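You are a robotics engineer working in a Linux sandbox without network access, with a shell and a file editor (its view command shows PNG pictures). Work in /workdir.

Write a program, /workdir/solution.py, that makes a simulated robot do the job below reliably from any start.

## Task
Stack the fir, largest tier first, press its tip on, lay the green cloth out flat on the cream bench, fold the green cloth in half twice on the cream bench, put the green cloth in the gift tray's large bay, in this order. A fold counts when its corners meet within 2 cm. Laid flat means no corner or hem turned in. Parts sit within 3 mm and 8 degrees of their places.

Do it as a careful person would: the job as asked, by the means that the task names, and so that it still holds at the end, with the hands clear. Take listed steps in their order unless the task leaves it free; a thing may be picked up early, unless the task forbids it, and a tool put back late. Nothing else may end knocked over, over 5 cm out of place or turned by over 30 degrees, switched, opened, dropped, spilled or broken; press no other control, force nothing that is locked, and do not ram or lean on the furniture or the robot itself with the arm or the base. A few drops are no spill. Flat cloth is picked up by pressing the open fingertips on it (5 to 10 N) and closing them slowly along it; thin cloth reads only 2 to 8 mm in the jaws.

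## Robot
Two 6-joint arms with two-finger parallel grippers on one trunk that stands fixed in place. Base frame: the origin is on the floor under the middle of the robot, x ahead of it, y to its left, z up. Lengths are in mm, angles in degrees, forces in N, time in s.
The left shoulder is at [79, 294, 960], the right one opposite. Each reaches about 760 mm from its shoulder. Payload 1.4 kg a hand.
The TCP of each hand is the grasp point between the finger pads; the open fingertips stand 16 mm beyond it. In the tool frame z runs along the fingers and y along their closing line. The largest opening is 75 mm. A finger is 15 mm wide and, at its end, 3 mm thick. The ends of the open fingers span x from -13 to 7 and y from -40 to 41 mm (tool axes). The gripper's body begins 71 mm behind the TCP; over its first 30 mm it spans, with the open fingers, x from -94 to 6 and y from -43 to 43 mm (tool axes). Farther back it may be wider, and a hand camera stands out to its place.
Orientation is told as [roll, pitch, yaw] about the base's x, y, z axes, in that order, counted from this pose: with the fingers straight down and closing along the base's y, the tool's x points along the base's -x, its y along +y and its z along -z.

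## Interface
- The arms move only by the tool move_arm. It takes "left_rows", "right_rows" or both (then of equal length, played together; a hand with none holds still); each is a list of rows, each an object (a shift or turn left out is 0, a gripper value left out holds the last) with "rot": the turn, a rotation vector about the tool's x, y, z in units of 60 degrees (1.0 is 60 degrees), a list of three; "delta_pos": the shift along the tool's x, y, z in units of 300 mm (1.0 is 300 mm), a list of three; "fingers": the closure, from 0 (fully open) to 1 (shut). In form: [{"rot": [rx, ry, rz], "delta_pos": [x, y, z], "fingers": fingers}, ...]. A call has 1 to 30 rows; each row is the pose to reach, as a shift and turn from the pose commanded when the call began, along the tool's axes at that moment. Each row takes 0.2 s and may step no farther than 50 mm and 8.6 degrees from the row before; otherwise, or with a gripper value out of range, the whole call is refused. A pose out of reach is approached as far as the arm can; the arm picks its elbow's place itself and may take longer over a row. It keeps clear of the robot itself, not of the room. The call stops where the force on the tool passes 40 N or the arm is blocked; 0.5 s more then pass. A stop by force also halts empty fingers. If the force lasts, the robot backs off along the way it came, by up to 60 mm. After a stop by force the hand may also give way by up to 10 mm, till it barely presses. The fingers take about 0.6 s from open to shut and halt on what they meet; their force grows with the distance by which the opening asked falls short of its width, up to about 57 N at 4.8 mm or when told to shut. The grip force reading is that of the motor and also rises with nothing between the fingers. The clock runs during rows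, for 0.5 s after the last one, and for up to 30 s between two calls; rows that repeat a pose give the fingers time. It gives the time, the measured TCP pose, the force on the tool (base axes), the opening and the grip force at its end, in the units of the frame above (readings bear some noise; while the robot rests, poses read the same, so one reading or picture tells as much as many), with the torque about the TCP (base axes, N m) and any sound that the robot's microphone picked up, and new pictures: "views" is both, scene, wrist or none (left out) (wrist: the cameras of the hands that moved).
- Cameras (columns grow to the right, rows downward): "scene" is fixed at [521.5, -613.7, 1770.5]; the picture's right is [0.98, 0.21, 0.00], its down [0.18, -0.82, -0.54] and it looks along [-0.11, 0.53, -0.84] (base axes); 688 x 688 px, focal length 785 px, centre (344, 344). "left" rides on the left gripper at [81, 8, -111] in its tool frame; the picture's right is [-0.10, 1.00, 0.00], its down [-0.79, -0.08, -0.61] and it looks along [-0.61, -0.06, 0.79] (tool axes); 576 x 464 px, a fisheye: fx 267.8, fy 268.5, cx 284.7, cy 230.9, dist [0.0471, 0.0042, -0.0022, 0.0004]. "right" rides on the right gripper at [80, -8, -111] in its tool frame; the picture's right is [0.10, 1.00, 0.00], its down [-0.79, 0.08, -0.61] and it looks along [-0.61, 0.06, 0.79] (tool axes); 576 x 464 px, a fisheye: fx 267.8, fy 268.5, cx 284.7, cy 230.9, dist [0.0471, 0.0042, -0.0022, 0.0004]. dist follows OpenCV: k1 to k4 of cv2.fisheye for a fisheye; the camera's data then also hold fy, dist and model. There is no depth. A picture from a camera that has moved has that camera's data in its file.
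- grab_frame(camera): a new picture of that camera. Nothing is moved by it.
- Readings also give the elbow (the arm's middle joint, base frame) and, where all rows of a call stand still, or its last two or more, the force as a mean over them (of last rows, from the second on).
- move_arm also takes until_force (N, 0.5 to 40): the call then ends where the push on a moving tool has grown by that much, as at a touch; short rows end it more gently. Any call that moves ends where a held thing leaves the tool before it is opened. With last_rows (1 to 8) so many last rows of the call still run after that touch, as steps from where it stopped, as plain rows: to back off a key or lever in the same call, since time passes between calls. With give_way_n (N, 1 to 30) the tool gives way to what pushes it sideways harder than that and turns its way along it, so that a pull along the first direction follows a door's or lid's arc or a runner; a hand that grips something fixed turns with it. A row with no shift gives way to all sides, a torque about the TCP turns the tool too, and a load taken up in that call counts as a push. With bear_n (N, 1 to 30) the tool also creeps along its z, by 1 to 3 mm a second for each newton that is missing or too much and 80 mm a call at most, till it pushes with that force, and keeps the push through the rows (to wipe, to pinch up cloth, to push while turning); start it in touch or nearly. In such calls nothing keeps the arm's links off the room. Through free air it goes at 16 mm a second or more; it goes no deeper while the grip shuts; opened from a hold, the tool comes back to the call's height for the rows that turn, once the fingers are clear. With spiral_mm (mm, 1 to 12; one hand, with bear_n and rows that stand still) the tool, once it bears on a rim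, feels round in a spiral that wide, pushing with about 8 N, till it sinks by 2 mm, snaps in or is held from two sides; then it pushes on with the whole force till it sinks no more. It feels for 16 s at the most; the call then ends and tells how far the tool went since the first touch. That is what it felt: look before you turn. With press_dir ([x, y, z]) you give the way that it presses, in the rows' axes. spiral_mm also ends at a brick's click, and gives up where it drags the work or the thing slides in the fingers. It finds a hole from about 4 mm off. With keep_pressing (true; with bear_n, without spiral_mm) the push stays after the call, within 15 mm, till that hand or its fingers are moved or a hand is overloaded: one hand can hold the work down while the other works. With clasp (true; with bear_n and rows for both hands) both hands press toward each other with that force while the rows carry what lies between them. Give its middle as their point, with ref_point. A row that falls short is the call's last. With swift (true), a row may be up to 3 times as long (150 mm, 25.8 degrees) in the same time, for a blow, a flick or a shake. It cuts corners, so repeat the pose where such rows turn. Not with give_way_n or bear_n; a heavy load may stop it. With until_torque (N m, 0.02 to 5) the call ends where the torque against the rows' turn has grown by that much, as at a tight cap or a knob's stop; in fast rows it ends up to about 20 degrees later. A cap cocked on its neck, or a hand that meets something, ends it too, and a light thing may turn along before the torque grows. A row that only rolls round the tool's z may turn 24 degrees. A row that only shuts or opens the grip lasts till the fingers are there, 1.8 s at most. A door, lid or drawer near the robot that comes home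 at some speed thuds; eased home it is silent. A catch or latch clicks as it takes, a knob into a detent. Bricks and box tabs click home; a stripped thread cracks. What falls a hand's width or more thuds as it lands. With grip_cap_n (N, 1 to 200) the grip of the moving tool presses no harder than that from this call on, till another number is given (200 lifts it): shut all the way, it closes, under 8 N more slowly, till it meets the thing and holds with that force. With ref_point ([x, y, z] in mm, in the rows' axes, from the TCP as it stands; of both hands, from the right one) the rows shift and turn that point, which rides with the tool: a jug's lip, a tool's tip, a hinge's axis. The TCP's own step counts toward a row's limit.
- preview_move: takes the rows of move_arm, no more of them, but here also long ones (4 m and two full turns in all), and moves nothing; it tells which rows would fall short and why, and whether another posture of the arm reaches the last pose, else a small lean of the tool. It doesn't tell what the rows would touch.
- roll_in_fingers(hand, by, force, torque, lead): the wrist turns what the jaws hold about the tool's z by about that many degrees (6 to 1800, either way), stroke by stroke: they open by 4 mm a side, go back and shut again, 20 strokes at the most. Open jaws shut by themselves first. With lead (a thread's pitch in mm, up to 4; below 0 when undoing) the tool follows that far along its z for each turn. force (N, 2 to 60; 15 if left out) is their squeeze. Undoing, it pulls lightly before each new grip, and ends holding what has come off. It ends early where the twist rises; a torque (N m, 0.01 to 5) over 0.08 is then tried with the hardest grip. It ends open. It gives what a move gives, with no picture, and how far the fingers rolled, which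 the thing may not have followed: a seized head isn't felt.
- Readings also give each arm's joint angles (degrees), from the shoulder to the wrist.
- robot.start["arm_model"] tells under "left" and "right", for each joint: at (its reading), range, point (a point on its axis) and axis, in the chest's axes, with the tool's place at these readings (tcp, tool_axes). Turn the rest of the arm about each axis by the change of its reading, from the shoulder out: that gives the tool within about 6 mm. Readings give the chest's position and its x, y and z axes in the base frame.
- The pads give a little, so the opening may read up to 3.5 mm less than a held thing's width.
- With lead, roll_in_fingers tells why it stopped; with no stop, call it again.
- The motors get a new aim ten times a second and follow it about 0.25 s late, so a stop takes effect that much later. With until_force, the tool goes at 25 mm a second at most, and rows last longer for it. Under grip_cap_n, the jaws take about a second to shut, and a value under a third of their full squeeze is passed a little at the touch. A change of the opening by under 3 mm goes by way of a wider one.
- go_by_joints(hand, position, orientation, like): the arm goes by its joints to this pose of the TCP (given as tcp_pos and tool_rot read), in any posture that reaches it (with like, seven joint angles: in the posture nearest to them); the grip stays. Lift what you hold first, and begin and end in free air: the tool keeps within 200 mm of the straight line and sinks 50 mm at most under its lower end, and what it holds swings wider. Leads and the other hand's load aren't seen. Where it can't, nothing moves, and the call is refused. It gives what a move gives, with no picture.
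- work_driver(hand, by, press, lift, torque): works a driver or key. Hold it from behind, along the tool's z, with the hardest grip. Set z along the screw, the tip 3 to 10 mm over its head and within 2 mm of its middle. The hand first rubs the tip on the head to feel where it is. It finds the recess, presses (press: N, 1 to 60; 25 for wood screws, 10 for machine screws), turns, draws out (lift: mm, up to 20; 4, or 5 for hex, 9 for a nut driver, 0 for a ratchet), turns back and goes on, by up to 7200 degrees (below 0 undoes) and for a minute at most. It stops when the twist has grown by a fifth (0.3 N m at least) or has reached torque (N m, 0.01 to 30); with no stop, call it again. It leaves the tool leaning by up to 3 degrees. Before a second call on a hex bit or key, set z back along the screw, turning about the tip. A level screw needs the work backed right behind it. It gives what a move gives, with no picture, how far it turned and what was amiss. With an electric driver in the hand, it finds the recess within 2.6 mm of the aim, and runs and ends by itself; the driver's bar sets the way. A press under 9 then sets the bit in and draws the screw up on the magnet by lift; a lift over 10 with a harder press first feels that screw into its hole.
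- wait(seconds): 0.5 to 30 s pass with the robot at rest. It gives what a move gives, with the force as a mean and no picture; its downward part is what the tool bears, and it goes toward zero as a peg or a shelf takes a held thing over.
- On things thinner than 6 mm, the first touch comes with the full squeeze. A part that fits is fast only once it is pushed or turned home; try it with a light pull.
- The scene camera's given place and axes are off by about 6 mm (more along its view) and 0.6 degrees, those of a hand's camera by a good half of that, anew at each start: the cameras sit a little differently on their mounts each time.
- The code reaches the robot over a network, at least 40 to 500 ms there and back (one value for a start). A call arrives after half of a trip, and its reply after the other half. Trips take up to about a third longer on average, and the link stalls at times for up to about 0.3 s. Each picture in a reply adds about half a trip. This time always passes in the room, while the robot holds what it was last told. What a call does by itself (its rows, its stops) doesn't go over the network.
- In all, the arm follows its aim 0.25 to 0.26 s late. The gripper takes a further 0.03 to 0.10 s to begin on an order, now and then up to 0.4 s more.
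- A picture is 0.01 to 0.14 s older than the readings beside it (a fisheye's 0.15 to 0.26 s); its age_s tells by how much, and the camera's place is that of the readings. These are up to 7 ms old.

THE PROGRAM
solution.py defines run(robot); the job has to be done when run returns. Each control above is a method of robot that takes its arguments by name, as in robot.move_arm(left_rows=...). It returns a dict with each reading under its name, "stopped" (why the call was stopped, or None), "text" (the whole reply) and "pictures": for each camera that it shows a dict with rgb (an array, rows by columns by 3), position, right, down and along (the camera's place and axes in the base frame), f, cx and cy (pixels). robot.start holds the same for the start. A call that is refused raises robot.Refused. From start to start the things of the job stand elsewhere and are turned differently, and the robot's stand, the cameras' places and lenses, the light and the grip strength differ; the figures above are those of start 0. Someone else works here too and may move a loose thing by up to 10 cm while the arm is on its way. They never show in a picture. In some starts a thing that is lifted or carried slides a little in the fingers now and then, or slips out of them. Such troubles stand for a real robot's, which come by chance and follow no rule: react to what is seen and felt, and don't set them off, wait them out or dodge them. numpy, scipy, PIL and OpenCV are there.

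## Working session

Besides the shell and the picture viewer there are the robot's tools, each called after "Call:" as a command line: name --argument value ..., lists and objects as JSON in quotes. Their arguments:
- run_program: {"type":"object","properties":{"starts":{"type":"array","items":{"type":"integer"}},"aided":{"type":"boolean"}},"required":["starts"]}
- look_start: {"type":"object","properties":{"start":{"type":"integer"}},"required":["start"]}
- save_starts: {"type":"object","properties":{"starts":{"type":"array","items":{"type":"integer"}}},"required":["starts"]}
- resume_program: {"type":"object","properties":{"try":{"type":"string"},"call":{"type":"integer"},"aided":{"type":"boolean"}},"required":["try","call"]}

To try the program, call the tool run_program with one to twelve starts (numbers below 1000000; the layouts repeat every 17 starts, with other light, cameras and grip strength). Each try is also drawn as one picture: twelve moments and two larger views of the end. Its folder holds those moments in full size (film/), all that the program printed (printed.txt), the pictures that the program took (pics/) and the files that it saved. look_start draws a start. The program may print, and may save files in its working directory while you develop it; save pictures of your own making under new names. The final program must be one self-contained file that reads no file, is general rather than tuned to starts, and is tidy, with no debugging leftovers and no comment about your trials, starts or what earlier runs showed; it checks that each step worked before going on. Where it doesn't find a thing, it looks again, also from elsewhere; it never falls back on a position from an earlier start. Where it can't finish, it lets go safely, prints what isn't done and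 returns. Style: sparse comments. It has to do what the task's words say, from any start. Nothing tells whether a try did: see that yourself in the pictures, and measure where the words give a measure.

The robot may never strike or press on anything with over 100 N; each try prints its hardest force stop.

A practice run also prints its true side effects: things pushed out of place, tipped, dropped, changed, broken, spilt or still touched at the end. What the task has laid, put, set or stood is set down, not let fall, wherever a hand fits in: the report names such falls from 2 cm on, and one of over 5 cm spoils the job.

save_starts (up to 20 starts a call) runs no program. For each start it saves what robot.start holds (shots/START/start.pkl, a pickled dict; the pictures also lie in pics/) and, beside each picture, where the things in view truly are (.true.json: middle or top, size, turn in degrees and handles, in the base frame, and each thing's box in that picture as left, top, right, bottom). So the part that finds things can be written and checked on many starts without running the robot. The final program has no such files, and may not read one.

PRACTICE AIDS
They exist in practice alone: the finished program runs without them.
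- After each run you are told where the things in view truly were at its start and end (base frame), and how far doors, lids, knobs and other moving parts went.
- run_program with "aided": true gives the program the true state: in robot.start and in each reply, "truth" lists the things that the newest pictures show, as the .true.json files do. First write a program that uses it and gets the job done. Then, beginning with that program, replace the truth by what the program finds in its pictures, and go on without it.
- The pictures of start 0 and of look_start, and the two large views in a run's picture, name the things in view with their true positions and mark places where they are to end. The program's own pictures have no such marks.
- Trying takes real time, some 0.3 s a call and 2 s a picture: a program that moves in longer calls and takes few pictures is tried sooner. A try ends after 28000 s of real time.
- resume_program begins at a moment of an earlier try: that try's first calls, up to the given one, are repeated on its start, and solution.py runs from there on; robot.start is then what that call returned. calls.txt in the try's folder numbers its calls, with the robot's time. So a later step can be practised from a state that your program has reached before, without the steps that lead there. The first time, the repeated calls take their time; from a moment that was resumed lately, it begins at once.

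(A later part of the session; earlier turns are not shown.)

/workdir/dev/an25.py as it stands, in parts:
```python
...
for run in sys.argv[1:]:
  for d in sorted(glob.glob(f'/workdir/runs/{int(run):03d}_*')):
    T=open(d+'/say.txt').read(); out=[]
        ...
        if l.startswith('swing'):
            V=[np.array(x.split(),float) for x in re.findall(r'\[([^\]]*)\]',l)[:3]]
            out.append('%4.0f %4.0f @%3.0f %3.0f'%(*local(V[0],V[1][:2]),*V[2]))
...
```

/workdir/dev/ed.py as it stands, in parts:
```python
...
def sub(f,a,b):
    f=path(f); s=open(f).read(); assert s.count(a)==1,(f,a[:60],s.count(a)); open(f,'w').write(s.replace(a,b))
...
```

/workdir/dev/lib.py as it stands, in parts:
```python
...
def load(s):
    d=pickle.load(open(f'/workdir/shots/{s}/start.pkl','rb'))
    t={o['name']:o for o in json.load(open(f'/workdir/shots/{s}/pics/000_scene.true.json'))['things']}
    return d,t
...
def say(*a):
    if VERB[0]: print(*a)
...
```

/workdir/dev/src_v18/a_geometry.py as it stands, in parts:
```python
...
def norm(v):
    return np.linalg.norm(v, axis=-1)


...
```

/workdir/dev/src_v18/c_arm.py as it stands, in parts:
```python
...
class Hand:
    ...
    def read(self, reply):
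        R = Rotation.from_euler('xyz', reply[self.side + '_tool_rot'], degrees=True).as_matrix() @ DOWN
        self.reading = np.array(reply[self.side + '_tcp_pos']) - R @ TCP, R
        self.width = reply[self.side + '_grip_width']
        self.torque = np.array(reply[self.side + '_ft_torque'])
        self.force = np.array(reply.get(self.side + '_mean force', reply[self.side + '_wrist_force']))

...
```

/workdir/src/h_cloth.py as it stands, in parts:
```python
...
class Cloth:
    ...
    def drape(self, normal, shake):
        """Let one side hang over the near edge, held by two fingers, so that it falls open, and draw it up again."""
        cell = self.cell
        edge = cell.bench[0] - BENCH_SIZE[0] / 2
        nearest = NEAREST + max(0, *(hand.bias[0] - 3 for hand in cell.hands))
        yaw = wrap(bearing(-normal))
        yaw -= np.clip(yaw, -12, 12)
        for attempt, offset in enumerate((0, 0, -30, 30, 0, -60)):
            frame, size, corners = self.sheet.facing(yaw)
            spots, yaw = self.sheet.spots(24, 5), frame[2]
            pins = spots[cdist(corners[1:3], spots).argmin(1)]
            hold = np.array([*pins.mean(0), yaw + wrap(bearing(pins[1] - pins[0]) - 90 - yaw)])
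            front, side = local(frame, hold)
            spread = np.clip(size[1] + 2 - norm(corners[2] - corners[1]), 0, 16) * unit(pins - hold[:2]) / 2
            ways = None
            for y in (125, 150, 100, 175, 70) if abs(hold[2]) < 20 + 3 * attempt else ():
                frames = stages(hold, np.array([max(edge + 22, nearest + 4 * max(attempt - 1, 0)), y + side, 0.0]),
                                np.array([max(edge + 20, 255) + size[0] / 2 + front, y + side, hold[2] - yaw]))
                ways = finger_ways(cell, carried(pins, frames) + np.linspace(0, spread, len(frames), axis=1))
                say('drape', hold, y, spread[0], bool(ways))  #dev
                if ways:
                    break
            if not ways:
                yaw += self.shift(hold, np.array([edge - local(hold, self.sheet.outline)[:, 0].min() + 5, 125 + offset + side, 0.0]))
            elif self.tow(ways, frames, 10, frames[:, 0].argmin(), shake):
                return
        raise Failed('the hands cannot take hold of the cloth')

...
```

```bash
cd /workdir; cat src/e_fir.py | sed -n 1,330p
```

```text
# ----------------------------------------------------------------- the fir

class Part:
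    """A turned piece, as rings of (radius, height)."""

    def __init__(self, name, *rings):
        self.name, self.radius, self.height = name, rings[0][0], rings[-1][1]
        circle = heading(np.arange(0, 360, 5))
        self.points = np.vstack([at(radius * circle, z) for radius, z in rings])

    def outline(self, view, base, R=np.eye(3), swell=0.0):
        scale = 1 + swell / self.radius
        pixels = view.project(base + (self.points * [scale, scale, 1]) @ R.T)
        normals = heading(np.arange(0, 360, 10))
        return pixels[(pixels @ normals.T).argmax(0)], normals


TIERS = [Part(name + ' tier', (radius, 0.0), (radius, 6.7), (radius - 9, 17.0)) for name, radius in
         (('largest', 29.0), ('large', 25.7), ('middle', 22.5), ('small', 19.2), ('smallest', 16.0))]
TIP = Part('tip', (13.0, 0.0), (13.0, 10.0), (1.0, 31.0))
FOOT = Part('foot', (42.0, 0.0), (42.0, 14.0))
POST_RADIUS = 4.0
POST_TOP_Z = TRAY_FLOOR_Z + 128
FIRST_SEAT_Z = TRAY_FLOOR_Z + 35
FIR_ENVELOPE = ((30, FIRST_SEAT_Z + 30), (23, FIRST_SEAT_Z + 62), (16, FIRST_SEAT_Z + 118))


def fit_part(view, part, centre, spread=3.0):
    """Where a part stands on the bench, how much wider it looks than it is, and how well it fits."""
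    def draw(x):
        return part.outline(view, at(centre + x[:2], BENCH_Z), swell=x[2])

    x, _, matched = fit_edges(view.red, view.blind, draw, np.diag([spread ** 2, spread ** 2, 4.0]), 12, noise=0.5)
    return centre + x[:2], x[2], matched.mean()


def green_spots(view):
    """Middle and radius of each small round green thing, taken to stand on the bench."""
    spots, green = [], cv2.GaussianBlur(view.green, (0, 0), 1.0)
    # The higher levels part neighbours that touch in the picture; the cloth's squares are too pale for them.
    for level, core in ((0.06, 0.17), (0.14, 0.35), (0.3, 0.37)):
        for contour in cv2.findContours(np.uint8(green > level), cv2.RETR_EXTERNAL, cv2.CHAIN_APPROX_NONE)[0]:
            if len(contour) < 16 or cv2.contourArea(contour) < 30:
                continue
            points = view.cast(contour[:, 0], BENCH_Z + 4)
            away = unit(points.mean(0) - view.t[:2])
            depth, across = points @ away, points @ perp(away)
            radius = np.ptp(across) / 2
            centre = (depth.min() + radius) * away + (across.min() + radius) * perp(away)
            if not 9 < radius < 38 or np.ptp(depth) > 130 or any(norm(centre - spot) < 15 for spot, _ in spots):
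                continue
            fits = [(part, *fit_part(view, part, centre)) for part in TIERS + [TIP] if -9.1 < part.radius - radius < 5]
            part, centre, swell, quality = max(fits, key=lambda fit: fit[3] - 0.1 * abs(fit[2]))
            inside = cv2.fillPoly(np.zeros(green.shape, np.uint8), [contour], 1) > 0
            if quality > 0.6 and np.percentile(green[inside], 85) > core and view.blind[inside].mean() < 0.3:
                spots.append((centre, part.radius + swell + 0.4))
    return spots


def find_foot(view, tray):
    """The middle of the dark red disc in the tray, or None."""
    cells = place(tray, grid(-TRAY_SIZE / 2, TRAY_SIZE / 2, 2.0))
    redness = np.float32(view.sample(view.green, at(cells, TRAY_FLOOR_Z + FOOT.height)))
    redness = np.float32(redness < np.median(redness) - 0.07)
    disc = np.float32(cv2.getStructuringElement(cv2.MORPH_ELLIPSE, (41, 41)))
    cover = cv2.filter2D(redness, -1, disc / disc.sum(), borderType=cv2.BORDER_CONSTANT)
    if cover.max() < 0.3:
        return None
    centre = cells[np.unravel_index(cover.argmax(), cover.shape)]
    x = fit_edges(view.grey, view.blind, lambda x: FOOT.outline(view, at(centre + x, TRAY_FLOOR_Z)), 9 * np.eye(2), 20)[0]
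    return centre + x


def find_post_top(view, guess):
    """The middle of the post's pale end in a hand's view, or None."""
    cells = guess + grid([-16, -16], [16, 16], 0.5)
    plan = np.log(np.maximum(view.sample(view.red, at(cells, POST_TOP_Z)), 0) + 30)
    circle = heading(np.arange(0, 360, 15))
    index = grid([0, 0], plan.shape, 1)[..., None, ::-1]
    drop = pick(plan, index + circle * 2 * (POST_RADIUS - 1.2)) - pick(plan, index + circle * 2 * (POST_RADIUS + 1.2))
    score = np.clip(drop, -0.3, 0.3).mean(-1)
    centre = cells[np.unravel_index(score.argmax(), score.shape)]

    def draw(x):
        rim = at(centre + x[:2] + (POST_RADIUS + x[2]) * circle, POST_TOP_Z)
        return view.project(rim), view.normals(rim, -circle)

    x, _, matched = fit_edges(view.red, view.blind, draw, np.diag([0.5, 0.5, 0.04]), 15, noise=0.5)
    say('   post top', centre + x[:2], 'from', guess, round(score.max(), 2), matched.mean(), round(x[2], 2))  #dev
    return centre + x[:2] if score.max() > 0.15 and matched.mean() > 0.7 else None


def stray_blobs(view, known):
    """Small green patches beside some known (part, base): their rough place, and their outline's pixels with a mark where it is cut."""
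    covered = np.zeros(view.blind.shape, np.uint8)
    for part, base in known:
        cv2.fillConvexPoly(covered, np.int32(np.rint(part.outline(view, base, swell=2.0)[0])), 1)
    covered = (cv2.dilate(covered, np.ones((5, 5))) > 0) | view.blind
    cut = cv2.dilate(np.uint8(covered), np.ones((5, 5))) > 0
    green = cv2.GaussianBlur(view.green, (0, 0), 1.0)
    peak = cv2.dilate(green, np.ones((9, 9)))
    mask = cv2.morphologyEx(np.uint8((green > np.clip(0.45 * peak, 0.07, 0.16)) & ~covered), cv2.MORPH_OPEN, np.ones((3, 3)))
    blobs = []
    for contour in cv2.findContours(mask, cv2.RETR_EXTERNAL, cv2.CHAIN_APPROX_NONE)[0]:
        points = view.cast(contour[:, 0], BENCH_Z + 18)
        if 200 < area(points) < 6000 and pick(peak, contour[:, 0]).max() > 0.17:
            blobs.append((centroid(points), contour[:, 0], pick(cut, contour[:, 0])))
    return blobs


def fit_fallen(part, sightings):
    """Base and axis of a part that may lie any way up, from its blobs in several views."""
    normals = heading(np.arange(0, 360, 10))
    extremes = [(pixels @ normals.T).argmax(0) for _, _, pixels, _ in sightings]

    def pose(x):
        R = turn([x[3], x[4], 0])
        return x[:3] - 8 * R[:, 2], R

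    def misfit(x):
        return np.concatenate([(dot(part.outline(view, *pose(x))[0] - pixels[k], normals) + x[5])[~cut[k]]
                               for (view, _, pixels, cut), k in zip(sightings, extremes)] + [2 * x[5:]])

    def cost(fit):
        """Outlines hardly tell a tier's top from its bottom; the place of the hole does."""
        base, R = pose(fit.x)
        holes = [view.sample(view.rgb[..., 1] - view.rgb[..., 0], [base + part.height * R[:, 2] * ((view.t - base) @ R[:, 2] > 0)])
                 for view, *_ in sightings]
        return (fit.cost + 5) * (1 if part is TIP else np.mean(np.maximum(holes, 0)) + 10)

    guess = at(np.mean([spot for _, spot, _, _ in sightings], 0), BENCH_Z + 18)
    fits = [least_squares(misfit, [*guess, *tilt * heading(azimuth), 0], loss='cauchy', x_scale=[1, 1, 1, 4, 4, 1], ftol=1e-3)
            for tilt in (20, 100, 165) for azimuth in range(0, 360, 60)]
    say('   fallen', len(sightings), [(round(f.cost), round(cost(f)), round(norm(f.x[3:5]))) for f in sorted(fits, key=cost)[:16:3]])  #dev
    # Its shaded underside makes a part seem to lie higher than it does.
    return pose(min(fits, key=cost).x - [0, 0, 2, 0, 0, 0])


class Fir:
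    """Stacks the tiers on the post and presses the tip on."""

    # Leaning back, the gripper's body passes beside the post and the camera looks down it.
    THREADING_LEANS = (-21, -17, -25)
    FETCHING_LEANS = (0, 15, 28, 36, 42, 46, 49)
    SIGHT_OFFSET = 1.3  # a held part lies this much nearer to the camera's side than its outline shows

    def __init__(self, cell):
        self.cell = cell
        self.loose = TIERS + [TIP]
        self.last_seen = {}

    def build(self):
        cell = self.cell
        self.survey(cell.camera)
        seat = FIRST_SEAT_Z
        for part in TIERS + [TIP]:
            for attempt in range(16):
                felt = self.mount(part, seat)
                if felt and self.seen_seated(seat):
                    break
                for hand in cell.hands:
                    if hand.load:
                        hand.load = 0.0
                        self.rescue(part, hand.pose[0][:2])
                self.survey()
                if attempt % 5 == 3 or part not in cell.parts:
                    self.rescue(part, cell.parts.pop(part, cell.post))
                if part not in cell.parts and (felt or self.seen_seated(seat)):
                    break
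            else:
                raise Failed(f'the {part.name} is not on the fir')
            self.loose.remove(part)
            seat += part.height
        if 'snap' not in cell.heard:
            raise Failed('the tip did not snap onto the post')

    def survey(self, view=None):
        """Find the foot and the loose parts; a hand looks for what the scene camera misses."""
        cell = self.cell
        view = view or cell.overlook(cell.bench_points())
        self.last_seen, cell.parts = self.last_seen | cell.parts, {}
        cell.note_tray(view)
        self.note_foot(view)
        self.note_parts(view)
        cell.warm_up(cell.right)
        for hand, x, y, lean in ((cell.right, 400, -80, 22), (cell.right, 300, -200, 0), (cell.right, 420, -330, 25),
                                 (cell.left, 380, 60, 15), (cell.left, 380, 280, 15)):
            if all(part in cell.parts for part in self.loose) and cell.post is not None:
                break
            cell.warm_up(hand)
            cell.make_way(cell.other(hand))
            p = np.array([x, cell.bench[1] + y, 940.0])
            cell.travel(hand, p, attitude(bearing(p - SHOULDER[hand.side]), lean), 75, views='wrist')
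            view = cell.glance(hand)
            self.note_foot(view)
            self.note_parts(view)
        say('survey', cell.post, {p.name: c for p, c in cell.parts.items()})  #dev
        if cell.post is None:
            raise Failed("the fir's foot was not found")

    def note_foot(self, view):
        if self.cell.post is None:
            self.cell.post = find_foot(view, self.cell.tray)

    def note_parts(self, view, near=None):
        """Tell the loose parts in a view by their size and by where they were. Returns those seen."""
        cell = self.cell
        spots = [(centre, radius) for centre, radius in green_spots(view) if cell.on_bench(centre, -10)
                 and (near is None or norm(centre - near) < 130) and not self.behind_post(view, centre)]
        say('   spots', [(np.round(c, 1).tolist(), round(float(r), 1)) for c, r in spots])  #dev
        if not spots:
            return []
        before = self.last_seen | cell.parts
        misfit = np.array([[abs(part.radius - radius) / (3 if norm(before.get(part, 0) - centre) < 15 else 1)
                            for centre, radius in spots] for part in self.loose])
        seen = {self.loose[i]: spots[j][0] for i, j in zip(*linear_sum_assignment(np.minimum(misfit, 3) ** 2))
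                if misfit[i, j] < (2.5 if near is None else 1.2)}
        cell.parts = {part: centre for part, centre in cell.parts.items()
                      if all(norm(centre - other) > 25 for other in seen.values())} | seen
        return list(seen)

    def behind_post(self, view, centre):
        if self.cell.post is None:
            return False
        stack = np.array([[*self.cell.post, FIRST_SEAT_Z + 17 * k, 8] for k in range(7 - len(self.loose))])
        return screened(view.t, at(centre, BENCH_Z + 8), stack)

    @staticmethod
    def hold_pose(centre, z, R):
        """The pose at which the fingertips' lowest corner is level with a part's base, on its diameter."""
        return at(centre, z) - lowest_corner(R) * [0.3, 0.3, 1], R

    def best_attitude(self, hand, part, centre, leans, heights, prefer=None):
        """The merit and rotation of the roomiest way to hold a part at some heights over a place."""
        cell, best = self.cell, (-np.inf, None)
        radial = bearing(centre - SHOULDER[hand.side][:2])
        for rank, lean in enumerate(leans):
            for twist in range(-110, 111, 10):
                R = attitude(radial + twist, lean)
                poses = [self.hold_pose(centre, z, R) for z in heights]
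                spare = min(slack(hand.side, *pose) for pose in poses)
                if spare < -8:
                    continue
                room = min(cell.clearance(hand, *pose, self.opening(part), centre, alone=True) for pose in poses)
                merit = min(room, 16) + 0.4 * min(spare, 12) - 1.5 * rank - 0.03 * abs(twist - (prefer or 0))
                if room > 3 and merit > best[0] and all(hand.reaches(*pose) for pose in poses):
                    best = merit, R
        return best

    @staticmethod
    def opening(part):
        return min(75.0, 2 * part.radius + 20)

    def mount(self, part, seat):
        cell, hand = self.cell, self.cell.right
        if part not in cell.parts:
            return False
        heights = (BENCH_Z, BENCH_Z + 45, BENCH_Z + 80)
        R = self.best_attitude(hand, part, cell.parts[part], self.THREADING_LEANS, heights, 50)[1]
        if R is None:
            if not self.fetch(part):
                return False
            R = self.best_attitude(hand, part, cell.parts[part], self.THREADING_LEANS, heights, 50)[1]
        held = R is not None and self.pick_up(hand, part, R)
        return held and self.thread(hand, part, held, seat)

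    def fetch(self, part):
        """Bring a part that lies awkwardly to a free place where the right hand can take it."""
        cell = self.cell
        heights = (BENCH_Z, BENCH_Z + 45)
        ways = [(*self.best_attitude(hand, part, cell.parts[part], self.FETCHING_LEANS + self.THREADING_LEANS, heights), hand)
                for hand in cell.hands]
        _, R, hand = max(ways, key=lambda way: way[0] + 3 * (way[2] is cell.right))
        if R is None:
            self.nudge(part)
            return False
        cell.warm_up(hand)
        spot, there = self.free_place(hand, part, np.degrees(np.arcsin(-R[2, 0])), cell.parts[part])
        say('fetch', part.name, hand.side, spot)  #dev
        return self.pick_up(hand, part, R) and self.put_down(hand, part, spot, there)

    def nudges(self, hand, part):
        """Ways for a shut hand to push a part along the bench, as (merit, hand, poses)."""
        cell, centre = self.cell, self.cell.parts[part]
        others = np.array([[*other, each.radius] for each, other in cell.parts.items() if each is not part] + [[*cell.post, 0]])
        radial = bearing(centre - SHOULDER[hand.side][:2])
        for veer in range(-175, 180, 10):
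            way, aim = heading(radial + veer), centre + 4 * heading(radial)
            goal = centre + 35 * way
            room = min(tray_gap(np.array([[*goal, BENCH_Z, 0]]), cell.tray), *norm(others[:, :2] - goal) - others[:, 2]) - part.radius
            if room < 3 or not cell.on_bench(goal, part.radius + 15):
                continue
            for lean in range(0, 76, 5):
                R = attitude(radial, lean) @ turn([0, 0, np.copysign(90, veer)])
                poses = [(at(aim + (s - part.radius) * way, BENCH_Z + z), R) for s, z in ((-20, 45), (-20, 1), (28, 1), (20, 45))]
                if (min(slack(hand.side, *hand.roughly(*pose)) for pose in poses) > 1
                        and all(cell.clearance(hand, *pose, 0, without, alone=True) > 2
                                for pose, without in zip(poses, (None, None, centre, centre)))):
                    far = min(norm(goal - shoulder[:2]) for shoulder in SHOULDER.values())
                    yield min(room, 30) - np.abs(far - 380) - 0.1 * lean, hand, poses
                    break

    def nudge(self, part):
        """Push a part that cannot be grasped where it stands a little way."""
        cell, centre = self.cell, self.cell.parts[part]
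        options = [option for hand in cell.hands for option in self.nudges(hand, part)]
        if not options:
            return
        _, hand, poses = max(options, key=lambda option: option[0])
        say('rake', hand.side, poses[1][0], poses[2][0], round(angle_between(poses[0][1][:, 2], -UP)))  #dev
        cell.warm_up(hand)
        cell.make_way(cell.other(hand))
        cell.travel(hand, *poses[0], 0, views='wrist')
        self.note_parts(cell.glance(hand), centre)
        if norm(cell.parts.get(part, 0) - centre) < 12:
            offset = cell.press({hand: poses[1]}, 2)[hand][0] - poses[1][0]
            cell.glide(hand, poses[2][0] + offset, poses[2][1], step=5, rest=2)
            cell.glide(hand, *poses[3], step=15)

    def free_place(self, hand, part, lean, near):
        """A roomy place beside the tray, and the rotation with which the hand sets a part there."""
        cell, heights = self.cell, (BENCH_Z, BENCH_Z + 45)
        others = [centre for other, centre in cell.parts.items() if other is not part]
        places = []
        for spot in place(cell.tray, grid([-100, TRAY_SIZE[1] / 2 + 45], [260, TRAY_SIZE[1] / 2 + 200], 20).reshape(-1, 2)):
            room = min([norm(spot - centre) for centre in others] + [110])
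            if room > 66 and norm(spot - SHOULDER['right'][:2]) < 545:
                places.append((room - 0.1 * norm(spot - near), spot))
        for _, spot in sorted(places, key=lambda entry: -entry[0]):
            R = self.best_attitude(hand, part, spot, [lean], heights)[1]
```

```bash
cd /workdir/dev; cat rep.py; cat stage.py; sed -n 1,80p xlib.py | cut -c1-220
```

```text
# per look: lies_open, skew, corner mismatches; pinch widths in between
from lib import *
import re
for d in sorted(glob.glob(f'/workdir/runs/{int(sys.argv[1]):03d}_*'),key=lambda d:int(d.split('start')[1].split('_')[0])):
    out=[]
    for l in open(d+'/say.txt'):
        if l.startswith('PINCH'): out.append('w'+l[7:-2].replace(', ','/'))
        if l.startswith('STEP') and l[5] not in 'rc': out.append('|'+l[5:-1])
        if l.startswith('NOTE') and l[5:8] not in ('pee','bay'): out.append(l[5:-1])
        if l.startswith(('rake','rescue')): out.append(l.split()[0].upper())
        if l.startswith('shift'): out.append('S')
        if 'left the tool' in l: out.append('SLIP')
        elif 'stopped in row' in l: out.append('STOP'+l.split()[1])
        if l.startswith('   shows') and float(l.split()[-1])<.5: out.append('sh'+l.split()[-1])
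        if l.startswith('TRUE'):
            P=np.array(eval(l[5:l.index(']]')+2]))[:,:2]; o=float(l.split()[-2])
            if o>.95: s=f'[{o} z{float(l.split()[-1])-740:.0f}]'
            elif .42<o<.58 and norm(P[0]-P[3])<70: s=f'[{norm(P[0]-P[3]):.0f},{norm(P[1]-P[2]):.0f}]'
            elif .42<o<.58 and norm(P[0]-P[1])<70: s=f'[{norm(P[0]-P[1]):.0f},{norm(P[3]-P[2]):.0f}]'
            elif o<=.42: s=f'<{cdist(P,P).max():.0f}>'
            else: s=f'[{o}]'
            if not out or out[-1]!=s: out.append(s)
    print(d.split('start')[1],' '.join(out)[:int((sys.argv[2:] or [330])[0])])
# stage.py RUN SIZE COLS STEP [starts]: the look that ended a step (d flat, f fold1, g fold2, p packed)
from lib import *
run,W,cols,steps=int(sys.argv[1]),int(sys.argv[2]),int(sys.argv[3]),sys.argv[4]
starts=sys.argv[5:] or sorted((d.split('start')[1] for d in glob.glob(f'/workdir/runs/{run:03d}_*')),key=lambda s:int(s.split('_')[0]))
ims=[]
for s in starts:
    n=f'{run}:{s}'; log=loadlog(n); S=loadstash(n)
    for stp in steps:
        L=[st for st in S if st['step']==stp and st['tag']==('look' if stp in 'df' else 'close')]
        if not L: ims.append(np.zeros((W,W,3),np.uint8)); continue
        st=L[-1]; v=stview(log,st); c=st['centre']; h=st['half']-45
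        P=at(grid(c-h,c+h,2*h/W)[:W,:W],742.+5*(stp=='p'))[::-1,::-1]
        im=np.stack([v.sample(v.rgb[...,j],P) for j in (2,1,0)],-1); im=np.uint8(np.clip(im*130/np.median(im[W//3:-W//3,W//3:-W//3,1]),0,255)).copy()
        px=lambda q: np.int32(W-1-(np.asarray(q)[...,:2]-c+h)[...,::-1]*W/2/h)
        for nm,q in zip('ABCD',st.get('corners',[])): cv2.circle(im,tuple(px(q)),2,(0,0,255),-1); cv2.putText(im,nm,tuple(px(q)+3),0,.4,(0,0,255),1)
        cv2.putText(im,f"{s} {stp}",(3,12),0,.4,(255,0,0),1); ims.append(im)
sheet(ims,cols)
CAMS = {0: [521.5, -613.7, 1770.5], 1: [372.6, -1211.0, 1659.7], 2: [624.9, -1571.3, 1806.6], 3: [464.9, -1012.9, 1949.3], 4: [541.3, 654.4, 1662.6], 5: [495.0, 741.3, 1519.6], 6: [213.9, -777.4, 1666.1], 7: [552.3, 870.
def start_no(robot):
    return min(CAMS, key=lambda s: norm(np.array(CAMS[s]) - robot.start['pictures']['scene']['position']))
def setup(robot, hands=('left', 'right')):
    cell = Cell(robot); cell.learn_room()
    g = robot.truth['gift tray']; tg = np.array([*g['centre'][:2], 0]); cell.W = lambda p: place(cell.tray, local(tg, p))
    cell.post = cell.W(np.array(tg[:2]) + [-115, 50])
    for h in hands: cell.warm_up(getattr(cell, h))
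    return cell
def look(cell, tag, aside=True):
    if aside: view = cell.overlook(cell.bench_points())
    else:
        cell.reply = {'pictures': {}}; view = View(cell.picture('scene')).posed(cell.camera.t, cell.camera.R)
    t = cell.robot.truth['green cloth']; P = cell.W(t['own_corners'])
    say('LOOK', tag, np.round(at(P, np.array(t['own_corners'])[:, 2])).astype(int).tolist(), t['lies_open'], t['top_z']); stash(cell, tag, view, corners=P)
    return P
def on_cloth(xy, z, R):
    return at(xy, z + 1) - lowest_corner(R) * [0.6 * (abs(R[2, 0]) > 0.05)] * [1, 1, 0] - lowest_corner(R) * UP, R
def jaws(cell, hand, stations, prefer=0):
    best = -1e9, None
    for flip in (90, -90):
        for lean in range(-25, 41, 5):
            poses = [on_cloth(xy, z, attitude(b + flip, lean)) for xy, z, b in stations]
            spare = min(slack(hand.side, *hand.as_read(*pose)) for pose in poses)
            room = min(cell.clearance(hand, *pose, 75, alone=True) for pose in poses)
            merit = 0.4 * min(spare, 12) + 5 * min(spare, 0) + min(room, 15) - 0.15 * abs(lean - prefer)
            if merit > best[0]: best = merit, [R for _, R in poses], flip, lean, spare, room
    say('jaws', hand.side, best[2:])
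    return best[1]
def hover(cell, hand, xy, R, gap=75):
    cell.travel(hand, *on_cloth(xy, BENCH_Z + 55, R), gap, views='wrist')
    stash(cell, 'hover', cell.glance(hand))
def pinch(cell, spots, gap, force, rows=6, shift=None):
    cell.follow({h: [(*on_cloth(xy, BENCH_Z + 35, R), gap)] for h, (xy, R) in spots.items()})
    aims = cell.press({h: on_cloth(xy, BENCH_Z, R) for h, (xy, R) in spots.items()}, force)
    cell.follow({h: [(*h.pushing(p + (0 if shift is None else t * at(shift[h], 0.)), R, force), gap * (1 - t)) for t in np.linspace(0, 1, rows + 1)[1:]] for h, (p, R) in aims.items()}, rest=1)
    say('PINCH', [h.width for h in spots])
def wrist(cell, hand, tag):
    view = hand.eye(cell.picture(hand.side)); view.hand = hand.pose; stash(cell, tag, view)
VAR = dict(y0=20, drapes=4, turn=20, most=95, gap=50, taut=0, reach=50, arc=0.42, over=29, less=6, mid=90, open=16,
           land=[(-25, 75, 130), (8, 45, 140), (0, 14, 145)], draw=[(0, 4), (20, 6), (42, 10), (50, 70)],
           corner=45, depth=42, lean=-8, side=0, end=0)
def snap(C, tag):
    cell = C.cell; cell.reply = {'pictures': {}}; view = View(cell.picture('scene')).posed(cell.camera.t, cell.camera.R)
    t = cell.robot.truth.get('green cloth'); say('SNAP', tag, t and np.int32(t['own_corners']).tolist())
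    stash(cell, tag, view, raw=np.mean([h.pose[0] for h in cell.hands if h.gap < 1] or [cell.right.pose[0]], 0), half=max(C.size) * .5 + 90)
def seen(cloth, view, tag='look'):
    cell = cloth.cell; t = cell.robot.truth.get('green cloth'); S = cloth.sheet; kw = {}
    say('SHEET', S.frame, [round(S.flap()[0])], np.round(norm(S.corners - np.roll(S.corners, -1, 0))), 'area', round(area(S.outline) / np.prod(S.size), 3))
    if t and 'gift tray' in cell.robot.truth:
        tg = np.array([*cell.robot.truth['gift tray']['centre'][:2], 0]); T = np.array(t['own_corners']); kw['corners'] = P = place(cell.tray, local(tg, T))
        say('TRUE', np.round(at(P, T[:, 2])).astype(int).tolist(), t['lies_open'], t['top_z'])
    if view.lens is not None: tag = 'close'
    stash(cell, tag, view, centre=S.frame[:2], polys=[S.corners], half=max(S.size) * 0.5 + 80, **kw)
def peek(cloth, hand, tag):
    if VAR.get('peek'): wrist(cloth.cell, hand, tag)
def variant(C, name, *values):
    import zlib
    v = values[zlib.crc32((name + str(np.round(C.cell.robot.start['pictures']['scene']['position']))).encode()) // 7 % len(values)]
    say('NOTE', f'{name[:3]}={v}'); return v
def true_part(cell, part):
    t = cell.robot.truth.get('fir tip' if part is TIP else part.name.replace(' tier', ' fir tier'))
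    if not t: return None
    tg = np.array([*cell.robot.truth['gift tray']['centre'][:2], 0])
    return at(place(cell.tray, local(tg, t['centre'])), t['centre'][2]), t['tilt']
```

```bash
cd /workdir/dev; python3 stage.py 60 340 4 d; for s in 156 151 148 149; do awk '/^STEP f/{exit} /^TRUE/{l=$0} /^SHEET/{m=$0} END{print l; print m}' ../runs/060_start$s/say.txt; done; cat ../shots/0/pics/*scene*.true.json | python3 -c "
import json,sys
T=json.load(sys.stdin); T=T if isinstance(T,list) else T.get('things',T)
for t in T:
    if 'cloth' in str(t.get('name')): print(t)"
```

```text
TRUE [[289, -75, 741], [587, -56, 741], [577, 299, 741], [280, 302, 741]] 0.97 756.0
SHEET [432.7 117. 91.4] [3] [353. 296. 373. 300.] area 0.955
TRUE [[278, -68, 741], [574, -64, 741], [576, 299, 750], [277, 309, 741]] 0.98 755.0
SHEET [426.3 121.3 89.8] [3] [366. 298. 373. 297.] area 0.966
TRUE [[215, -44, 741], [512, -69, 741], [550, 291, 753], [256, 332, 741]] 1.0 756.0
SHEET [383.1 129.8 83.5] [2] [367. 295. 377. 300.] area 0.971
TRUE [[252, -74, 741], [547, -74, 741], [549, 299, 741], [249, 302, 741]] 1.0 743.0
SHEET [400.2 114.3 89.7] [3] [373. 299. 372. 297.] area 0.982
{'name': 'green cloth', 'centre': [484.0, 314.0, 742.0], 'corners': [[454.0, 157.0, 751.0], [652.0, 175.0, 741.0], [617.0, 372.0, 741.0], [317.0, 445.0, 754.0]], 'top_z': 758.0, 'own_corners': [[339.0, 469.0, 741.0], [555.0, 278.0, 742.0], [652.0, 175.0, 741.0], [537.0, 334.0, 741.0]], 'lies_open': 0.65, 'box': [350, 148, 523, 303]}
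```

View /workdir/dev/a.jpg

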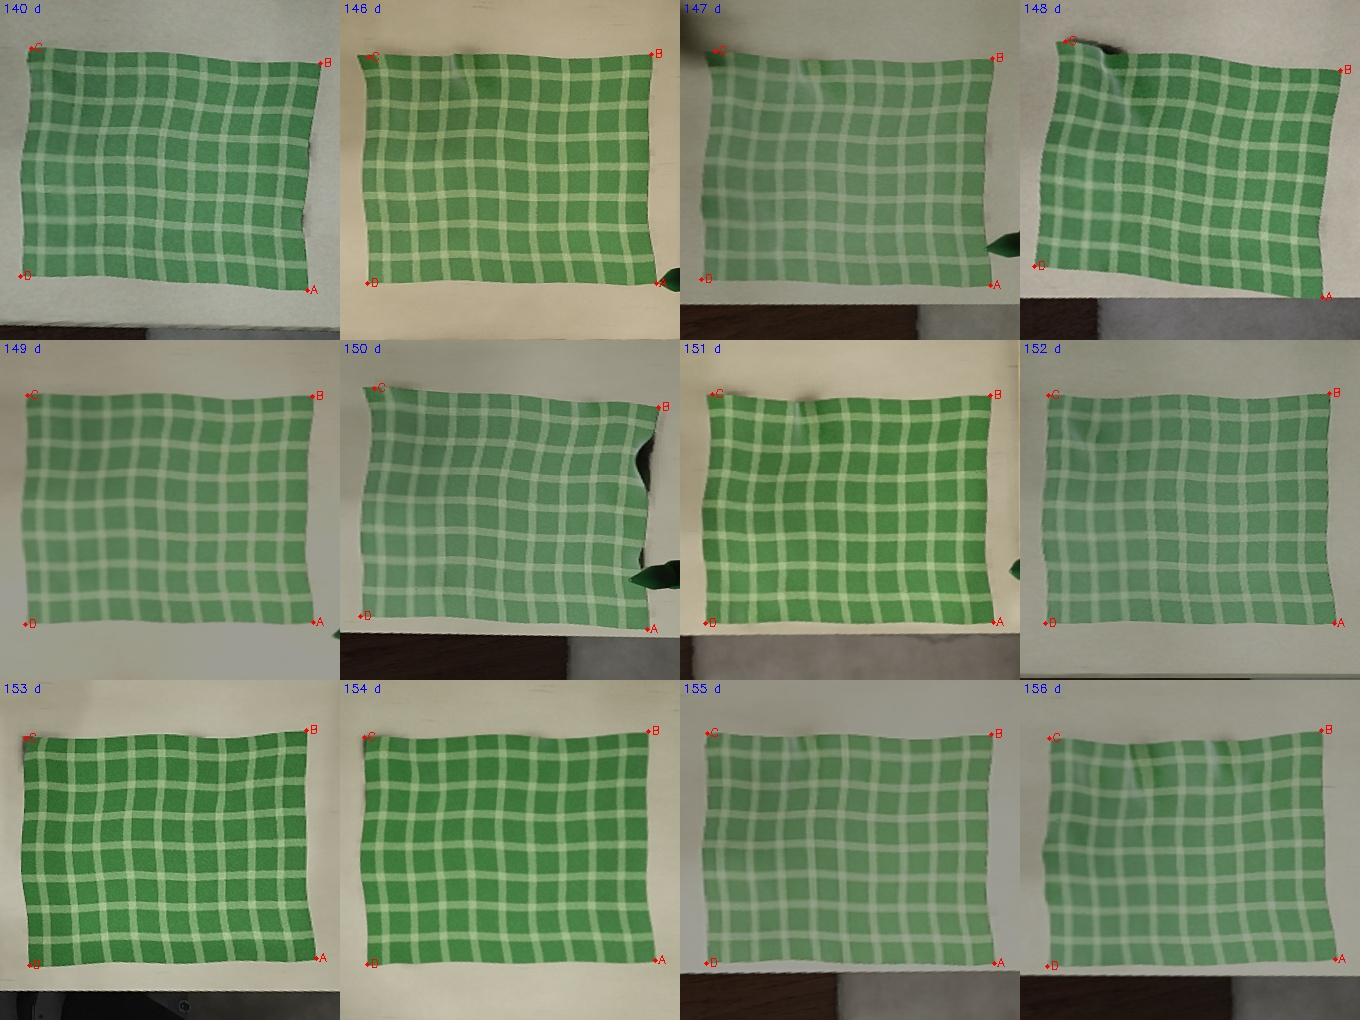

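```bash
cd /workdir/dev; cat > an26.py <<'E'
from lib import *
import re
for run in sys.argv[1:]:
  for d in sorted(glob.glob(f'/workdir/runs/{int(run):03d}_*')):
    L=open(d+'/say.txt').read().split('STEP f')[0].split('\n'); out=[]
    i=max(k for k,l in enumerate(L) if l.startswith('drape'))
    T=[(k,np.array(eval(l[5:l.index(']]')+2])),float(l.split()[-1])-740,l.split()[-2]) for k,l in enumerate(L) if l.startswith('TRUE')]
    a=[t for t in T if t[0]<i][-1]; b=T[-1]
    sh=[l for l in L[:i] if l.startswith('SHEET')][-1]
    lags=[eval(l[8:],{'array':np.array}) for l in L[i:] if l.startswith('   lags')]
    print(run,d.split('start')[1],'BC',round(norm(a[1][1]-a[1][2])),'z',a[2],re.findall(r'\[([^\]]*)\]',sh)[2],'spread',round(2*norm(np.array(re.findall(r'\[([^\]]*)\]',L[i])[1].split(),float))),'->',round(norm(b[1][1]-b[1][2])),'z',b[2],b[3],b[1][:,2]-741,[round(l[0][1]-l[-1][1]) for l in lags])
E
python3 an26.py 59 60
```

```text
59 134 BC 379 z 18.0 384. 286. 388. 280. spread 0 -> 378 z 4.0 1.0 [0 0 0 0] [-3, 0, 0, -1, 1, 0]
59 135 BC 375 z 21.0 377. 281. 369. 288. spread 0 -> 369 z 14.0 1.0 [ 0  0 13  0] [0, -2, -6, -2, 0, 2, 2]
59 136 BC 332 z 20.0 360. 282. 360. 288. spread 16 -> 349 z 19.0 0.97 [0 0 0 0] [1, 2, 3, 4, -4, -2, 1]
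59 137 BC 378 z 19.0 379. 277. 387. 276. spread 0 -> 373 z 4.0 1.0 [0 0 0 0] [1, 3, 4, 0, -2, -2, -1]
59 138 BC 368 z 21.0 367. 285. 392. 279. spread 9 -> 371 z 11.0 1.0 [0 0 0 0] [-2, -2, -3, 6, 3, 0]
59 139 BC 367 z 22.0 364. 289. 390. 274. spread 11 -> 372 z 8.0 1.0 [0 0 0 0] [3, 2, 1, -1, -3, -2]
59 140 BC 379 z 15.0 381. 280. 385. 286. spread 0 -> 379 z 15.0 0.93 [0 0 0 0] [-2, 2]
59 142 BC 376 z 16.0 379. 284. 383. 285. spread 0 -> 368 z 7.0 1.0 [0 0 6 0] [1, 1, 2, -1, -1, 1, -2]
59 143 BC 377 z 14.0 376. 273. 373. 285. spread 0 -> 369 z 3.0 1.0 [0 0 0 0] [-1, -1, -1, 6, 3, -1]
59 144 BC 337 z 19.0 363. 285. 370. 277. spread 13 -> 350 z 21.0 0.97 [ 0  0 13  0] [0, 0, 6, -1, -4, -3, 2]
59 145 BC 376 z 11.0 377. 280. 382. 287. spread 0 -> 374 z 4.0 1.0 [0 0 0 0] [1, 0, 2, -5, 0, 0, -1]
59 96 BC 376 z 19.0 373. 283. 388. 293. spread 3 -> 374 z 13.0 1.0 [ 0  0 12  0] [-4, -4, -3, 7, 4, 3, 1]
60 140 BC 375 z 17.0 352. 290. 376. 277. spread 16 -> 378 z 5.0 1.0 [0 0 2 0] [-1, 0, -2, -6, -4, 2, 2]
60 146 BC 377 z 20.0 379. 283. 389. 275. spread 0 -> 370 z 12.0 1.0 [ 0  0 11  0] [-2, -4, -1, -2, 0, -2, 3]
60 147 BC 376 z 19.0 373. 280. 393. 274. spread 3 -> 362 z 11.0 1.0 [0 0 8 0] [-6, -4, -4, 4, 3, 2, 1]
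60 148 BC 379 z 22.0 383. 287. 390. 285. spread 0 -> 362 z 16.0 1.0 [ 0  0 12  0] [-1, -3, -4, 4, 3, 1]
60 149 BC 375 z 14.0 376. 281. 389. 286. spread 0 -> 373 z 3.0 1.0 [0 0 0 0] [-4, -3, 3, 3, 0, 0, 0]
60 150 BC 368 z 19.0 362. 289. 372. 280. spread 14 -> 373 z 14.0 1.0 [0 0 9 0] [-3, -2, -2, -2, 1, 4, 0]
60 151 BC 365 z 19.0 371. 281. 382. 284. spread 5 -> 363 z 15.0 0.98 [0 0 9 0] [-3, -2, -4, 6, 2, 0]
60 152 BC 375 z 14.0 380. 277. 384. 286. spread 0 -> 366 z 6.0 1.0 [0 0 0 0] [1, 1, 0, -8, 1, 3, 0]
60 153 BC 377 z 12.0 374. 277. 385. 286. spread 2 -> 368 z 13.0 1.0 [ 0  0 12  0] [-3, -4, 2, -2, 2, -1, -2]
60 154 BC 370 z 24.0 371. 280. 372. 283. spread 5 -> 371 z 7.0 1.0 [0 0 6 0] [0, -2, 0, 3, 1, 1, -1]
60 155 BC 378 z 20.0 376. 280. 390. 275. spread 0 -> 371 z 9.0 1.0 [0 0 0 0] [-3, -2, -3, 4, 4, 1]
60 156 BC 352 z 20.0 368. 274. 362. 291. spread 8 -> 355 z 16.0 0.97 [0 0 0 0] [1, -3, -3, 1, 1, 0]
```

```bash
cd /workdir/dev; python3 - <<'E'
from ed import *
sub('h_cloth','np.clip(size[1] + 2 - norm(corners[2] - corners[1]), 0, 16)','np.clip(size[1] + 9 - norm(corners[2] - corners[1]), 6, 20)')
E
cd ..; sed -n 330,600p src/e_fir.py
```

```text
            R = self.best_attitude(hand, part, spot, [lean], heights)[1]
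            if R is not None and self.best_attitude(cell.right, part, spot, self.THREADING_LEANS[:1], heights, 50)[0] > 16:
                return spot, R
        raise Failed(f'there is no free place for the {part.name}')

    def holds(self, hand, part):
        return -5 < hand.width - 2 * part.radius < 2

    def put_down(self, hand, part, spot, R):
        cell = self.cell
        cell.travel(hand, *self.hold_pose(spot, BENCH_Z + 42, R), step=30)
        kept = self.holds(hand, part)
        if kept:
            cell.press({hand: self.hold_pose(spot, BENCH_Z, R)}, 2.0)
            cell.grip(hand, self.opening(part))
            cell.glide(hand, *self.hold_pose(spot, BENCH_Z + 45, R), step=20)
            cell.parts[part], hand.load = spot, 0.0
        return kept

    def pick_up(self, hand, part, R):
        """Take a part by its rim. Returns its base and axes in the hand's frame, or None."""
        cell = self.cell
        cell.make_way(cell.other(hand))
        planned = cell.parts[part]
        say('pick', part.name, hand.side, planned, Rotation.from_matrix(R @ DOWN).as_euler('xyz', degrees=True))  #dev
        cell.travel(hand, *self.hold_pose(planned, BENCH_Z + 45 + max(0, -70 * R[2, 0]), R), 75, views='wrist')
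        if part not in self.note_parts(cell.glance(hand), planned) or norm(cell.parts[part] - planned) > 12:
            return None
        centre = cell.parts[part]
        if cell.clearance(hand, *self.hold_pose(centre, BENCH_Z, R), self.opening(part), centre) < 0:
            return None
        del cell.parts[part]
        cell.glide(hand, *self.hold_pose(centre, BENCH_Z + 36, R), self.opening(part))
        cell.press({hand: self.hold_pose(centre, BENCH_Z, R)}, 2.0)
        cell.drive({hand: [(*hand.aim, gap) for gap in (2 * part.radius + 3, 0, 0)]})
        p, grasp = hand.pose
        if self.holds(hand, part):
            cell.glide(hand, *self.hold_pose(centre, BENCH_Z + 45, R), step=15)
        if not self.holds(hand, part):
            cell.grip(hand, self.opening(part))
            cell.glide(hand, *self.hold_pose(centre, BENCH_Z + 45, R), step=20)
            return None
        hand.load = part.radius
        return (at(centre, BENCH_Z) - at(p, self.hold_pose(centre, BENCH_Z, R)[0][2])) @ grasp * [1, 0, 1], grasp.T

    def see_held(self, view, part, held):
        """The held part's base in the hand's frame as the hand's view shows it, or None."""
        (p, R), (base, axes) = view.hand, held

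        def draw(x):
            return part.outline(view, p + R @ base + at(x, 0.0), R @ axes, x[2])

        x, _, matched = fit_edges(view.red, view.blind, draw, np.diag([6.0, 6.0, 0.3]), 12, noise=0.5)
        say('   held', base, x, round(matched.mean(), 2))  #dev
        return base + at(x[:2] + self.SIGHT_OFFSET * unit(R[:2, 0]), 0.0) @ R if matched.mean() > 0.5 else None

    def sight(self, hand, part, held, R):
        """Look at the post's end and the held part in one picture. Returns the part's base, or None."""
        cell = self.cell
        for aside in (48, 60, 40):
            spot = cell.post - aside * unit(R[:2, 0])
            cell.travel(hand, at(spot, POST_TOP_Z + 14) - R @ held[0], R, step=30, views='wrist')
            if not self.holds(hand, part):
                return None
            view = cell.glance(hand)
            base, top = self.see_held(view, part, held), find_post_top(view, cell.post)
            stash(cell, 'sight', view, post=cell.post, top=top, held=held, base=base, part=part.name)  #dev
            if top is None:
                foot = find_foot(view, cell.tray)
                cell.post = cell.post if foot is None else foot
            else:
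                cell.post = top
                if base is not None:
                    return base
        return None

    def thread(self, hand, part, held, seat):
        """Slide a held part down the post and let go of it on its seat."""
        cell = self.cell
        lean = np.degrees(np.arcsin(-held[1][0, 2]))
        R = self.best_attitude(hand, part, cell.post, [lean], (seat, POST_TOP_Z + 15), 50)[1]
        if R is None:
            raise Failed('the post is out of reach')
        R = turn(np.degrees(np.cross(R @ held[1][:, 2], UP))) @ R

        def over(z):
            return at(cell.post, z) - R @ base, R

        def height():
            p, now = hand.pose
            return (p + now @ base)[2]

        for attempt in range(5):
            base = self.sight(hand, part, held, R)
            if base is None:
                break
            cell.follow({hand: [over(POST_TOP_Z + 12), over(POST_TOP_Z + 6)]}, step=14, rest=2, views='wrist')
            cell.glance(hand)
            nudge = 1.5 * heading(120 * attempt) * (attempt > 1)
            for _ in range(5):
                off = cell.post + nudge - (hand.pose[0] + hand.pose[1] @ base)[:2]
                say('   off', off)  #dev
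                if norm(off) < 0.6:
                    break
                cell.drive({hand: [(hand.aim[0] + at(0.8 * off, 0.0), hand.aim[1], 0)]})
            drop = height() - POST_TOP_Z + 6
            cell.drive({hand: [(hand.aim[0] - k * drop * UP, hand.aim[1], 0) for k in (0.25, 0.5, 0.75, 1, 1, 1)]})
            if self.press_home(hand, over(seat), height) if part is TIP else self.slide_down(hand, part, over, height, seat):
                cell.glide(hand, *over(height()))
                cell.grip(hand, self.opening(part))
                hand.load = 0.0
                cell.glide(hand, *over(POST_TOP_Z + 35), step=25)
                return True
            cell.glide(hand, *over(POST_TOP_Z + 14), step=10)
        if self.holds(hand, part):
            self.put_down(hand, part, *self.free_place(hand, part, lean, cell.post))
        return False

    def slide_down(self, hand, part, over, height, seat):
        """Lower a tier to its seat. A hand that lags on the first steps has met the post's end."""
        for z in (POST_TOP_Z - 11, POST_TOP_Z - 17, seat - 1.5, seat - 6):
            self.cell.glide(hand, *over(z), step=10, rest=2)
            if not self.holds(hand, part) or z > seat and height() > z + 2.8:
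                say('NOTE miss')  #dev
                return False
            if height() < seat + 4:
                break
        return height() < seat + 8

    def press_home(self, hand, pose, height):
        """Push the tip down till it snaps. Once it is low on the post it is never lifted, as the fir would come along."""
        cell, (p, R) = self.cell, pose
        for force in range(5, 41, 5):
            snapped = 'snap' in cell.heard
            cell.glide(hand, *hand.pushing(p, R, force), step=3, rest=2)
            if snapped or force >= 10 and height() > POST_TOP_Z - 4.5 and 'snap' not in cell.heard:
                break
            p = p + (pose[0] - hand.pose[0]) * [0.7, 0.7, 0]
        return 'snap' in cell.heard or height() < POST_TOP_Z - 8

    def seen_seated(self, seat):
        """Whether the scene camera sees the post covered just over a seat."""
        cell = self.cell
        across = perp(unit(cell.post - cell.camera.t[:2]))
        points = at(along(cell.post - 6 * across, cell.post + 6 * across, 1), seat + 3)
        view = cell.overlook(points)
        say('   seated', view.sample(view.green, points).min())  #dev
        return view.sample(view.green, points).min() > 0.06

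    def blobs(self, view):
        """What a view shows beside the stacked parts and those known to stand on the bench."""
        cell = self.cell
        known = [(part, at(centre, BENCH_Z)) for part, centre in cell.parts.items()]
        known += [(part, at(cell.post, FIRST_SEAT_Z + 17 * k)) for k, part in enumerate(TIERS + [TIP]) if part not in self.loose[1:]]
        return [blob for blob in stray_blobs(view, known) if cell.on_bench(blob[0], -10)]

    def rescue(self, part, spot):
        """Look for a part that may have fallen near a spot, and see that it stands upright and free on the bench."""
        cell = self.cell
        say('rescue', part.name, spot)  #dev
        for _ in range(6):
            pose = self.locate(part, spot)
            if pose is None:
                return
            spot, tilt = pose[0][:2], angle_between(pose[1][:, 2], UP)
            say('LOCATED', pose[0] + pose[1][:, 2] * part.height / 2, round(tilt), true_part(cell, part))  #dev
            if tilt < 15 and pose[0][2] < BENCH_Z + 6 and (np.abs(local(cell.tray, spot)) - TRAY_SIZE / 2).max() > part.radius + 8:
                cell.parts[part] = spot
                return
            spot = self.set_upright(part, *pose)
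            cell.note_tray(cell.overlook(cell.bench_points()))

    def locate(self, part, spot):
        """Look at a part from above and from several sides. Returns its base and rotation, or None."""
        cell, sightings = self.cell, []

        def note(view, reach):
            near = [blob for blob in self.blobs(view) if norm(blob[0] - spot) < reach]
            sightings.extend((view, *blob) for blob in sorted(near, key=lambda blob: norm(blob[0] - spot))[:1])
            stash(cell, 'fallen', view, spot=spot, pixels=near and sightings[-1][2:], part=part.name, post=cell.post, parts={p.name: c for p, c in cell.parts.items()}, true=true_part(cell, part))  #dev

        note(cell.peer(spot), 250)
        if not sightings:
            note(cell.overlook(cell.bench_points()), np.inf)
            if not sightings:
                return None
            spot = sightings.pop()[1]
            note(cell.peer(spot), 55)
        spot = sightings[0][1] if sightings else spot
        hand = cell.left if spot[1] > 120 else cell.right
        cell.make_way(cell.other(hand))
        radial = bearing(spot - SHOULDER[hand.side][:2])
        for side in (-90, -30, 30, 90):
            for yaw, (short, z) in itertools.product(radial + side + np.array([0, -20, 20]), ((115, 835), (60, 860), (150, 900))):
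                p, R = at(spot - short * heading(yaw), float(z)), attitude(yaw, 8)
                if slack(hand.side, *hand.roughly(p, R)) > 4 and cell.clearance(hand, p, R, 75) > 20:
                    cell.travel(hand, p, R, 75, views='wrist')
                    note(cell.glance(hand), 55)
                    break
        return fit_fallen(part, sightings) if len(sightings) > 1 else None

    def fallen_grips(self, hand, part, base, axes):
        """Ways to take a fallen part across its rim or its faces, as (merit, hand, position, rotation, width)."""
        cell, axis = self.cell, axes[:, 2]
        floor = TRAY_FLOOR_Z if (np.abs(local(cell.tray, base)) < TRAY_SIZE / 2).all() else BENCH_Z
        spans = [(across, base + 4 * axis, 2 * part.radius, (6, 2)) for across in at(heading(np.arange(0, 360, 15)), 0.0) @ axes.T]
        if part is not TIP:
            spans += [(across, base + part.height / 2 * axis, part.height, (3, 15 - part.radius)) for across in (axis, -axis)]
        for across, middle, width, depths in (span for span in spans if abs(span[0][2]) < 0.8):
            down = unit(across * across[2] - UP)
            for lean, depth in itertools.product(range(-32, 53, 7), depths):
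                R = np.column_stack([np.cross(across, down), across, down]) @ turn([0, -lean, 0])
                p = middle + depth * R[:, 2]
                spare = slack(hand.side, *hand.roughly(p + np.outer([0, 50], UP), np.array([R, R]))).min()
                if spare < 3:
                    continue
                balls, room = hand_balls(p, R, width + 8), cell.clearance(hand, p, R, width + 8, alone=True)
                sunk = -min(lowest(balls) - floor, pillar_gap(balls, cell.post, FOOT.radius, TRAY_FLOOR_Z + FOOT.height), 0)
                askew = max(angle_between(axis, -R[:, 2]) - 32 + 10 * unit(axis @ R[:, :2])[0], 0)
                if room > -3 and sunk < 3:
                    yield min(room, 8) - 2 * sunk + 2 * (depth == depths[0]) + 0.2 * min(spare, 15) - 0.2 * askew, hand, p, R, width

    def righting_pose(self, hand, spot, points, axis, gap):
        """The pose that sets a body on a spot with its axis as nearly up as may be; both are given in the hand's frame."""
        body = hand_balls(np.zeros(3), np.eye(3), gap)
        tips = norm(body[:, [0, 2]]) < 25
        for tilt in np.linspace(min(angle_between(axis, -UP), 65), 0, 27):
            R = DOWN @ turn(tilt * unit(np.cross(UP, axis)))
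            heights, bottom = body[:, :3] @ R[2] - body[:, 3], (points @ R[2]).min()
            p = at(spot, BENCH_Z - min(bottom, heights[tips].min()))
            turns = [turn(yaw * UP) @ R for yaw in range(0, 360, 15) if heights[~tips].min() > bottom + 3]
            merits = [min(self.cell.clearance(hand, p, R, gap), *(slack(hand.side, *hand.roughly(p + z * UP, R)) for z in (0, 50)))
                      for R in turns]
            if max(merits, default=0) > 5:
                return p, turns[np.argmax(merits)]
        raise Failed('a fallen part cannot be set down')

    def set_upright(self, part, base, axes):
        """Take a fallen part and set it down on a free place, turned toward upright. Returns where it is."""
        cell = self.cell
        grips = [grip for hand in cell.hands for grip in self.fallen_grips(hand, part, base, axes)]
        if not grips:
            raise Failed(f'the fallen {part.name} is out of reach')
        _, hand, p, R, width = max(grips, key=lambda grip: grip[0] + 2 * (grip[1] is cell.right))
        say('   grip', hand.side, round(_, 1), p, Rotation.from_matrix(R @ DOWN).as_euler('xyz', degrees=True), width)  #dev
        cell.warm_up(hand)
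        cell.make_way(cell.other(hand))
        above = p + 50 * UP + 15 * at(unit(base[:2] - cell.post), 0.0), R
        cell.travel(hand, *above, width + 10, views='wrist')
        cell.glance(hand)
        cell.follow({hand: [(p - 12 * R[:, 2] + 12 * UP, R), (p, R)]}, step=8, rest=2)
        cell.glide(hand, 2 * p - hand.pose[0], R, rest=1)
        cell.drive({hand: [(*hand.aim, gap) for gap in (width, 0, 0)]})
        cell.glide(hand, *above, step=8, rest=1)
        if hand.width < 8:
            return base[:2]
        hand.load, axis, gap = part.radius, axes[:, 2] @ R, hand.width + 14
        spot = self.free_place(hand, part, 0, base[:2])[0]
        p, R = self.righting_pose(hand, spot, (base - p + part.points @ axes.T) @ R, axis, gap)
        say('   righting', round(angle_between(R @ axis, UP)), hand.width)  #dev
        cell.travel(hand, p + 40 * UP, R, step=30)
        aim = cell.press({hand: (p, R)}, 2.0)[hand][0]
        if angle_between(R @ axis, UP) > 50:
            # Held lightly and dragged on its edge, it tips over in the fingers.
            cell.grip(hand, 0, grip_cap_n=3)
            cell.glide(hand, *hand.pushing(aim - 0.7 * part.radius * at(unit(R[:2] @ axis), 0.1), R, 3), step=3, rest=1)
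        cell.grip(hand, gap, grip_cap_n=200)
        hand.load = 0.0
        cell.follow({hand: [(p - 20 * R[:, 2] + 5 * UP, R), (p + 50 * UP, R)]}, step=12)
        return spot
```

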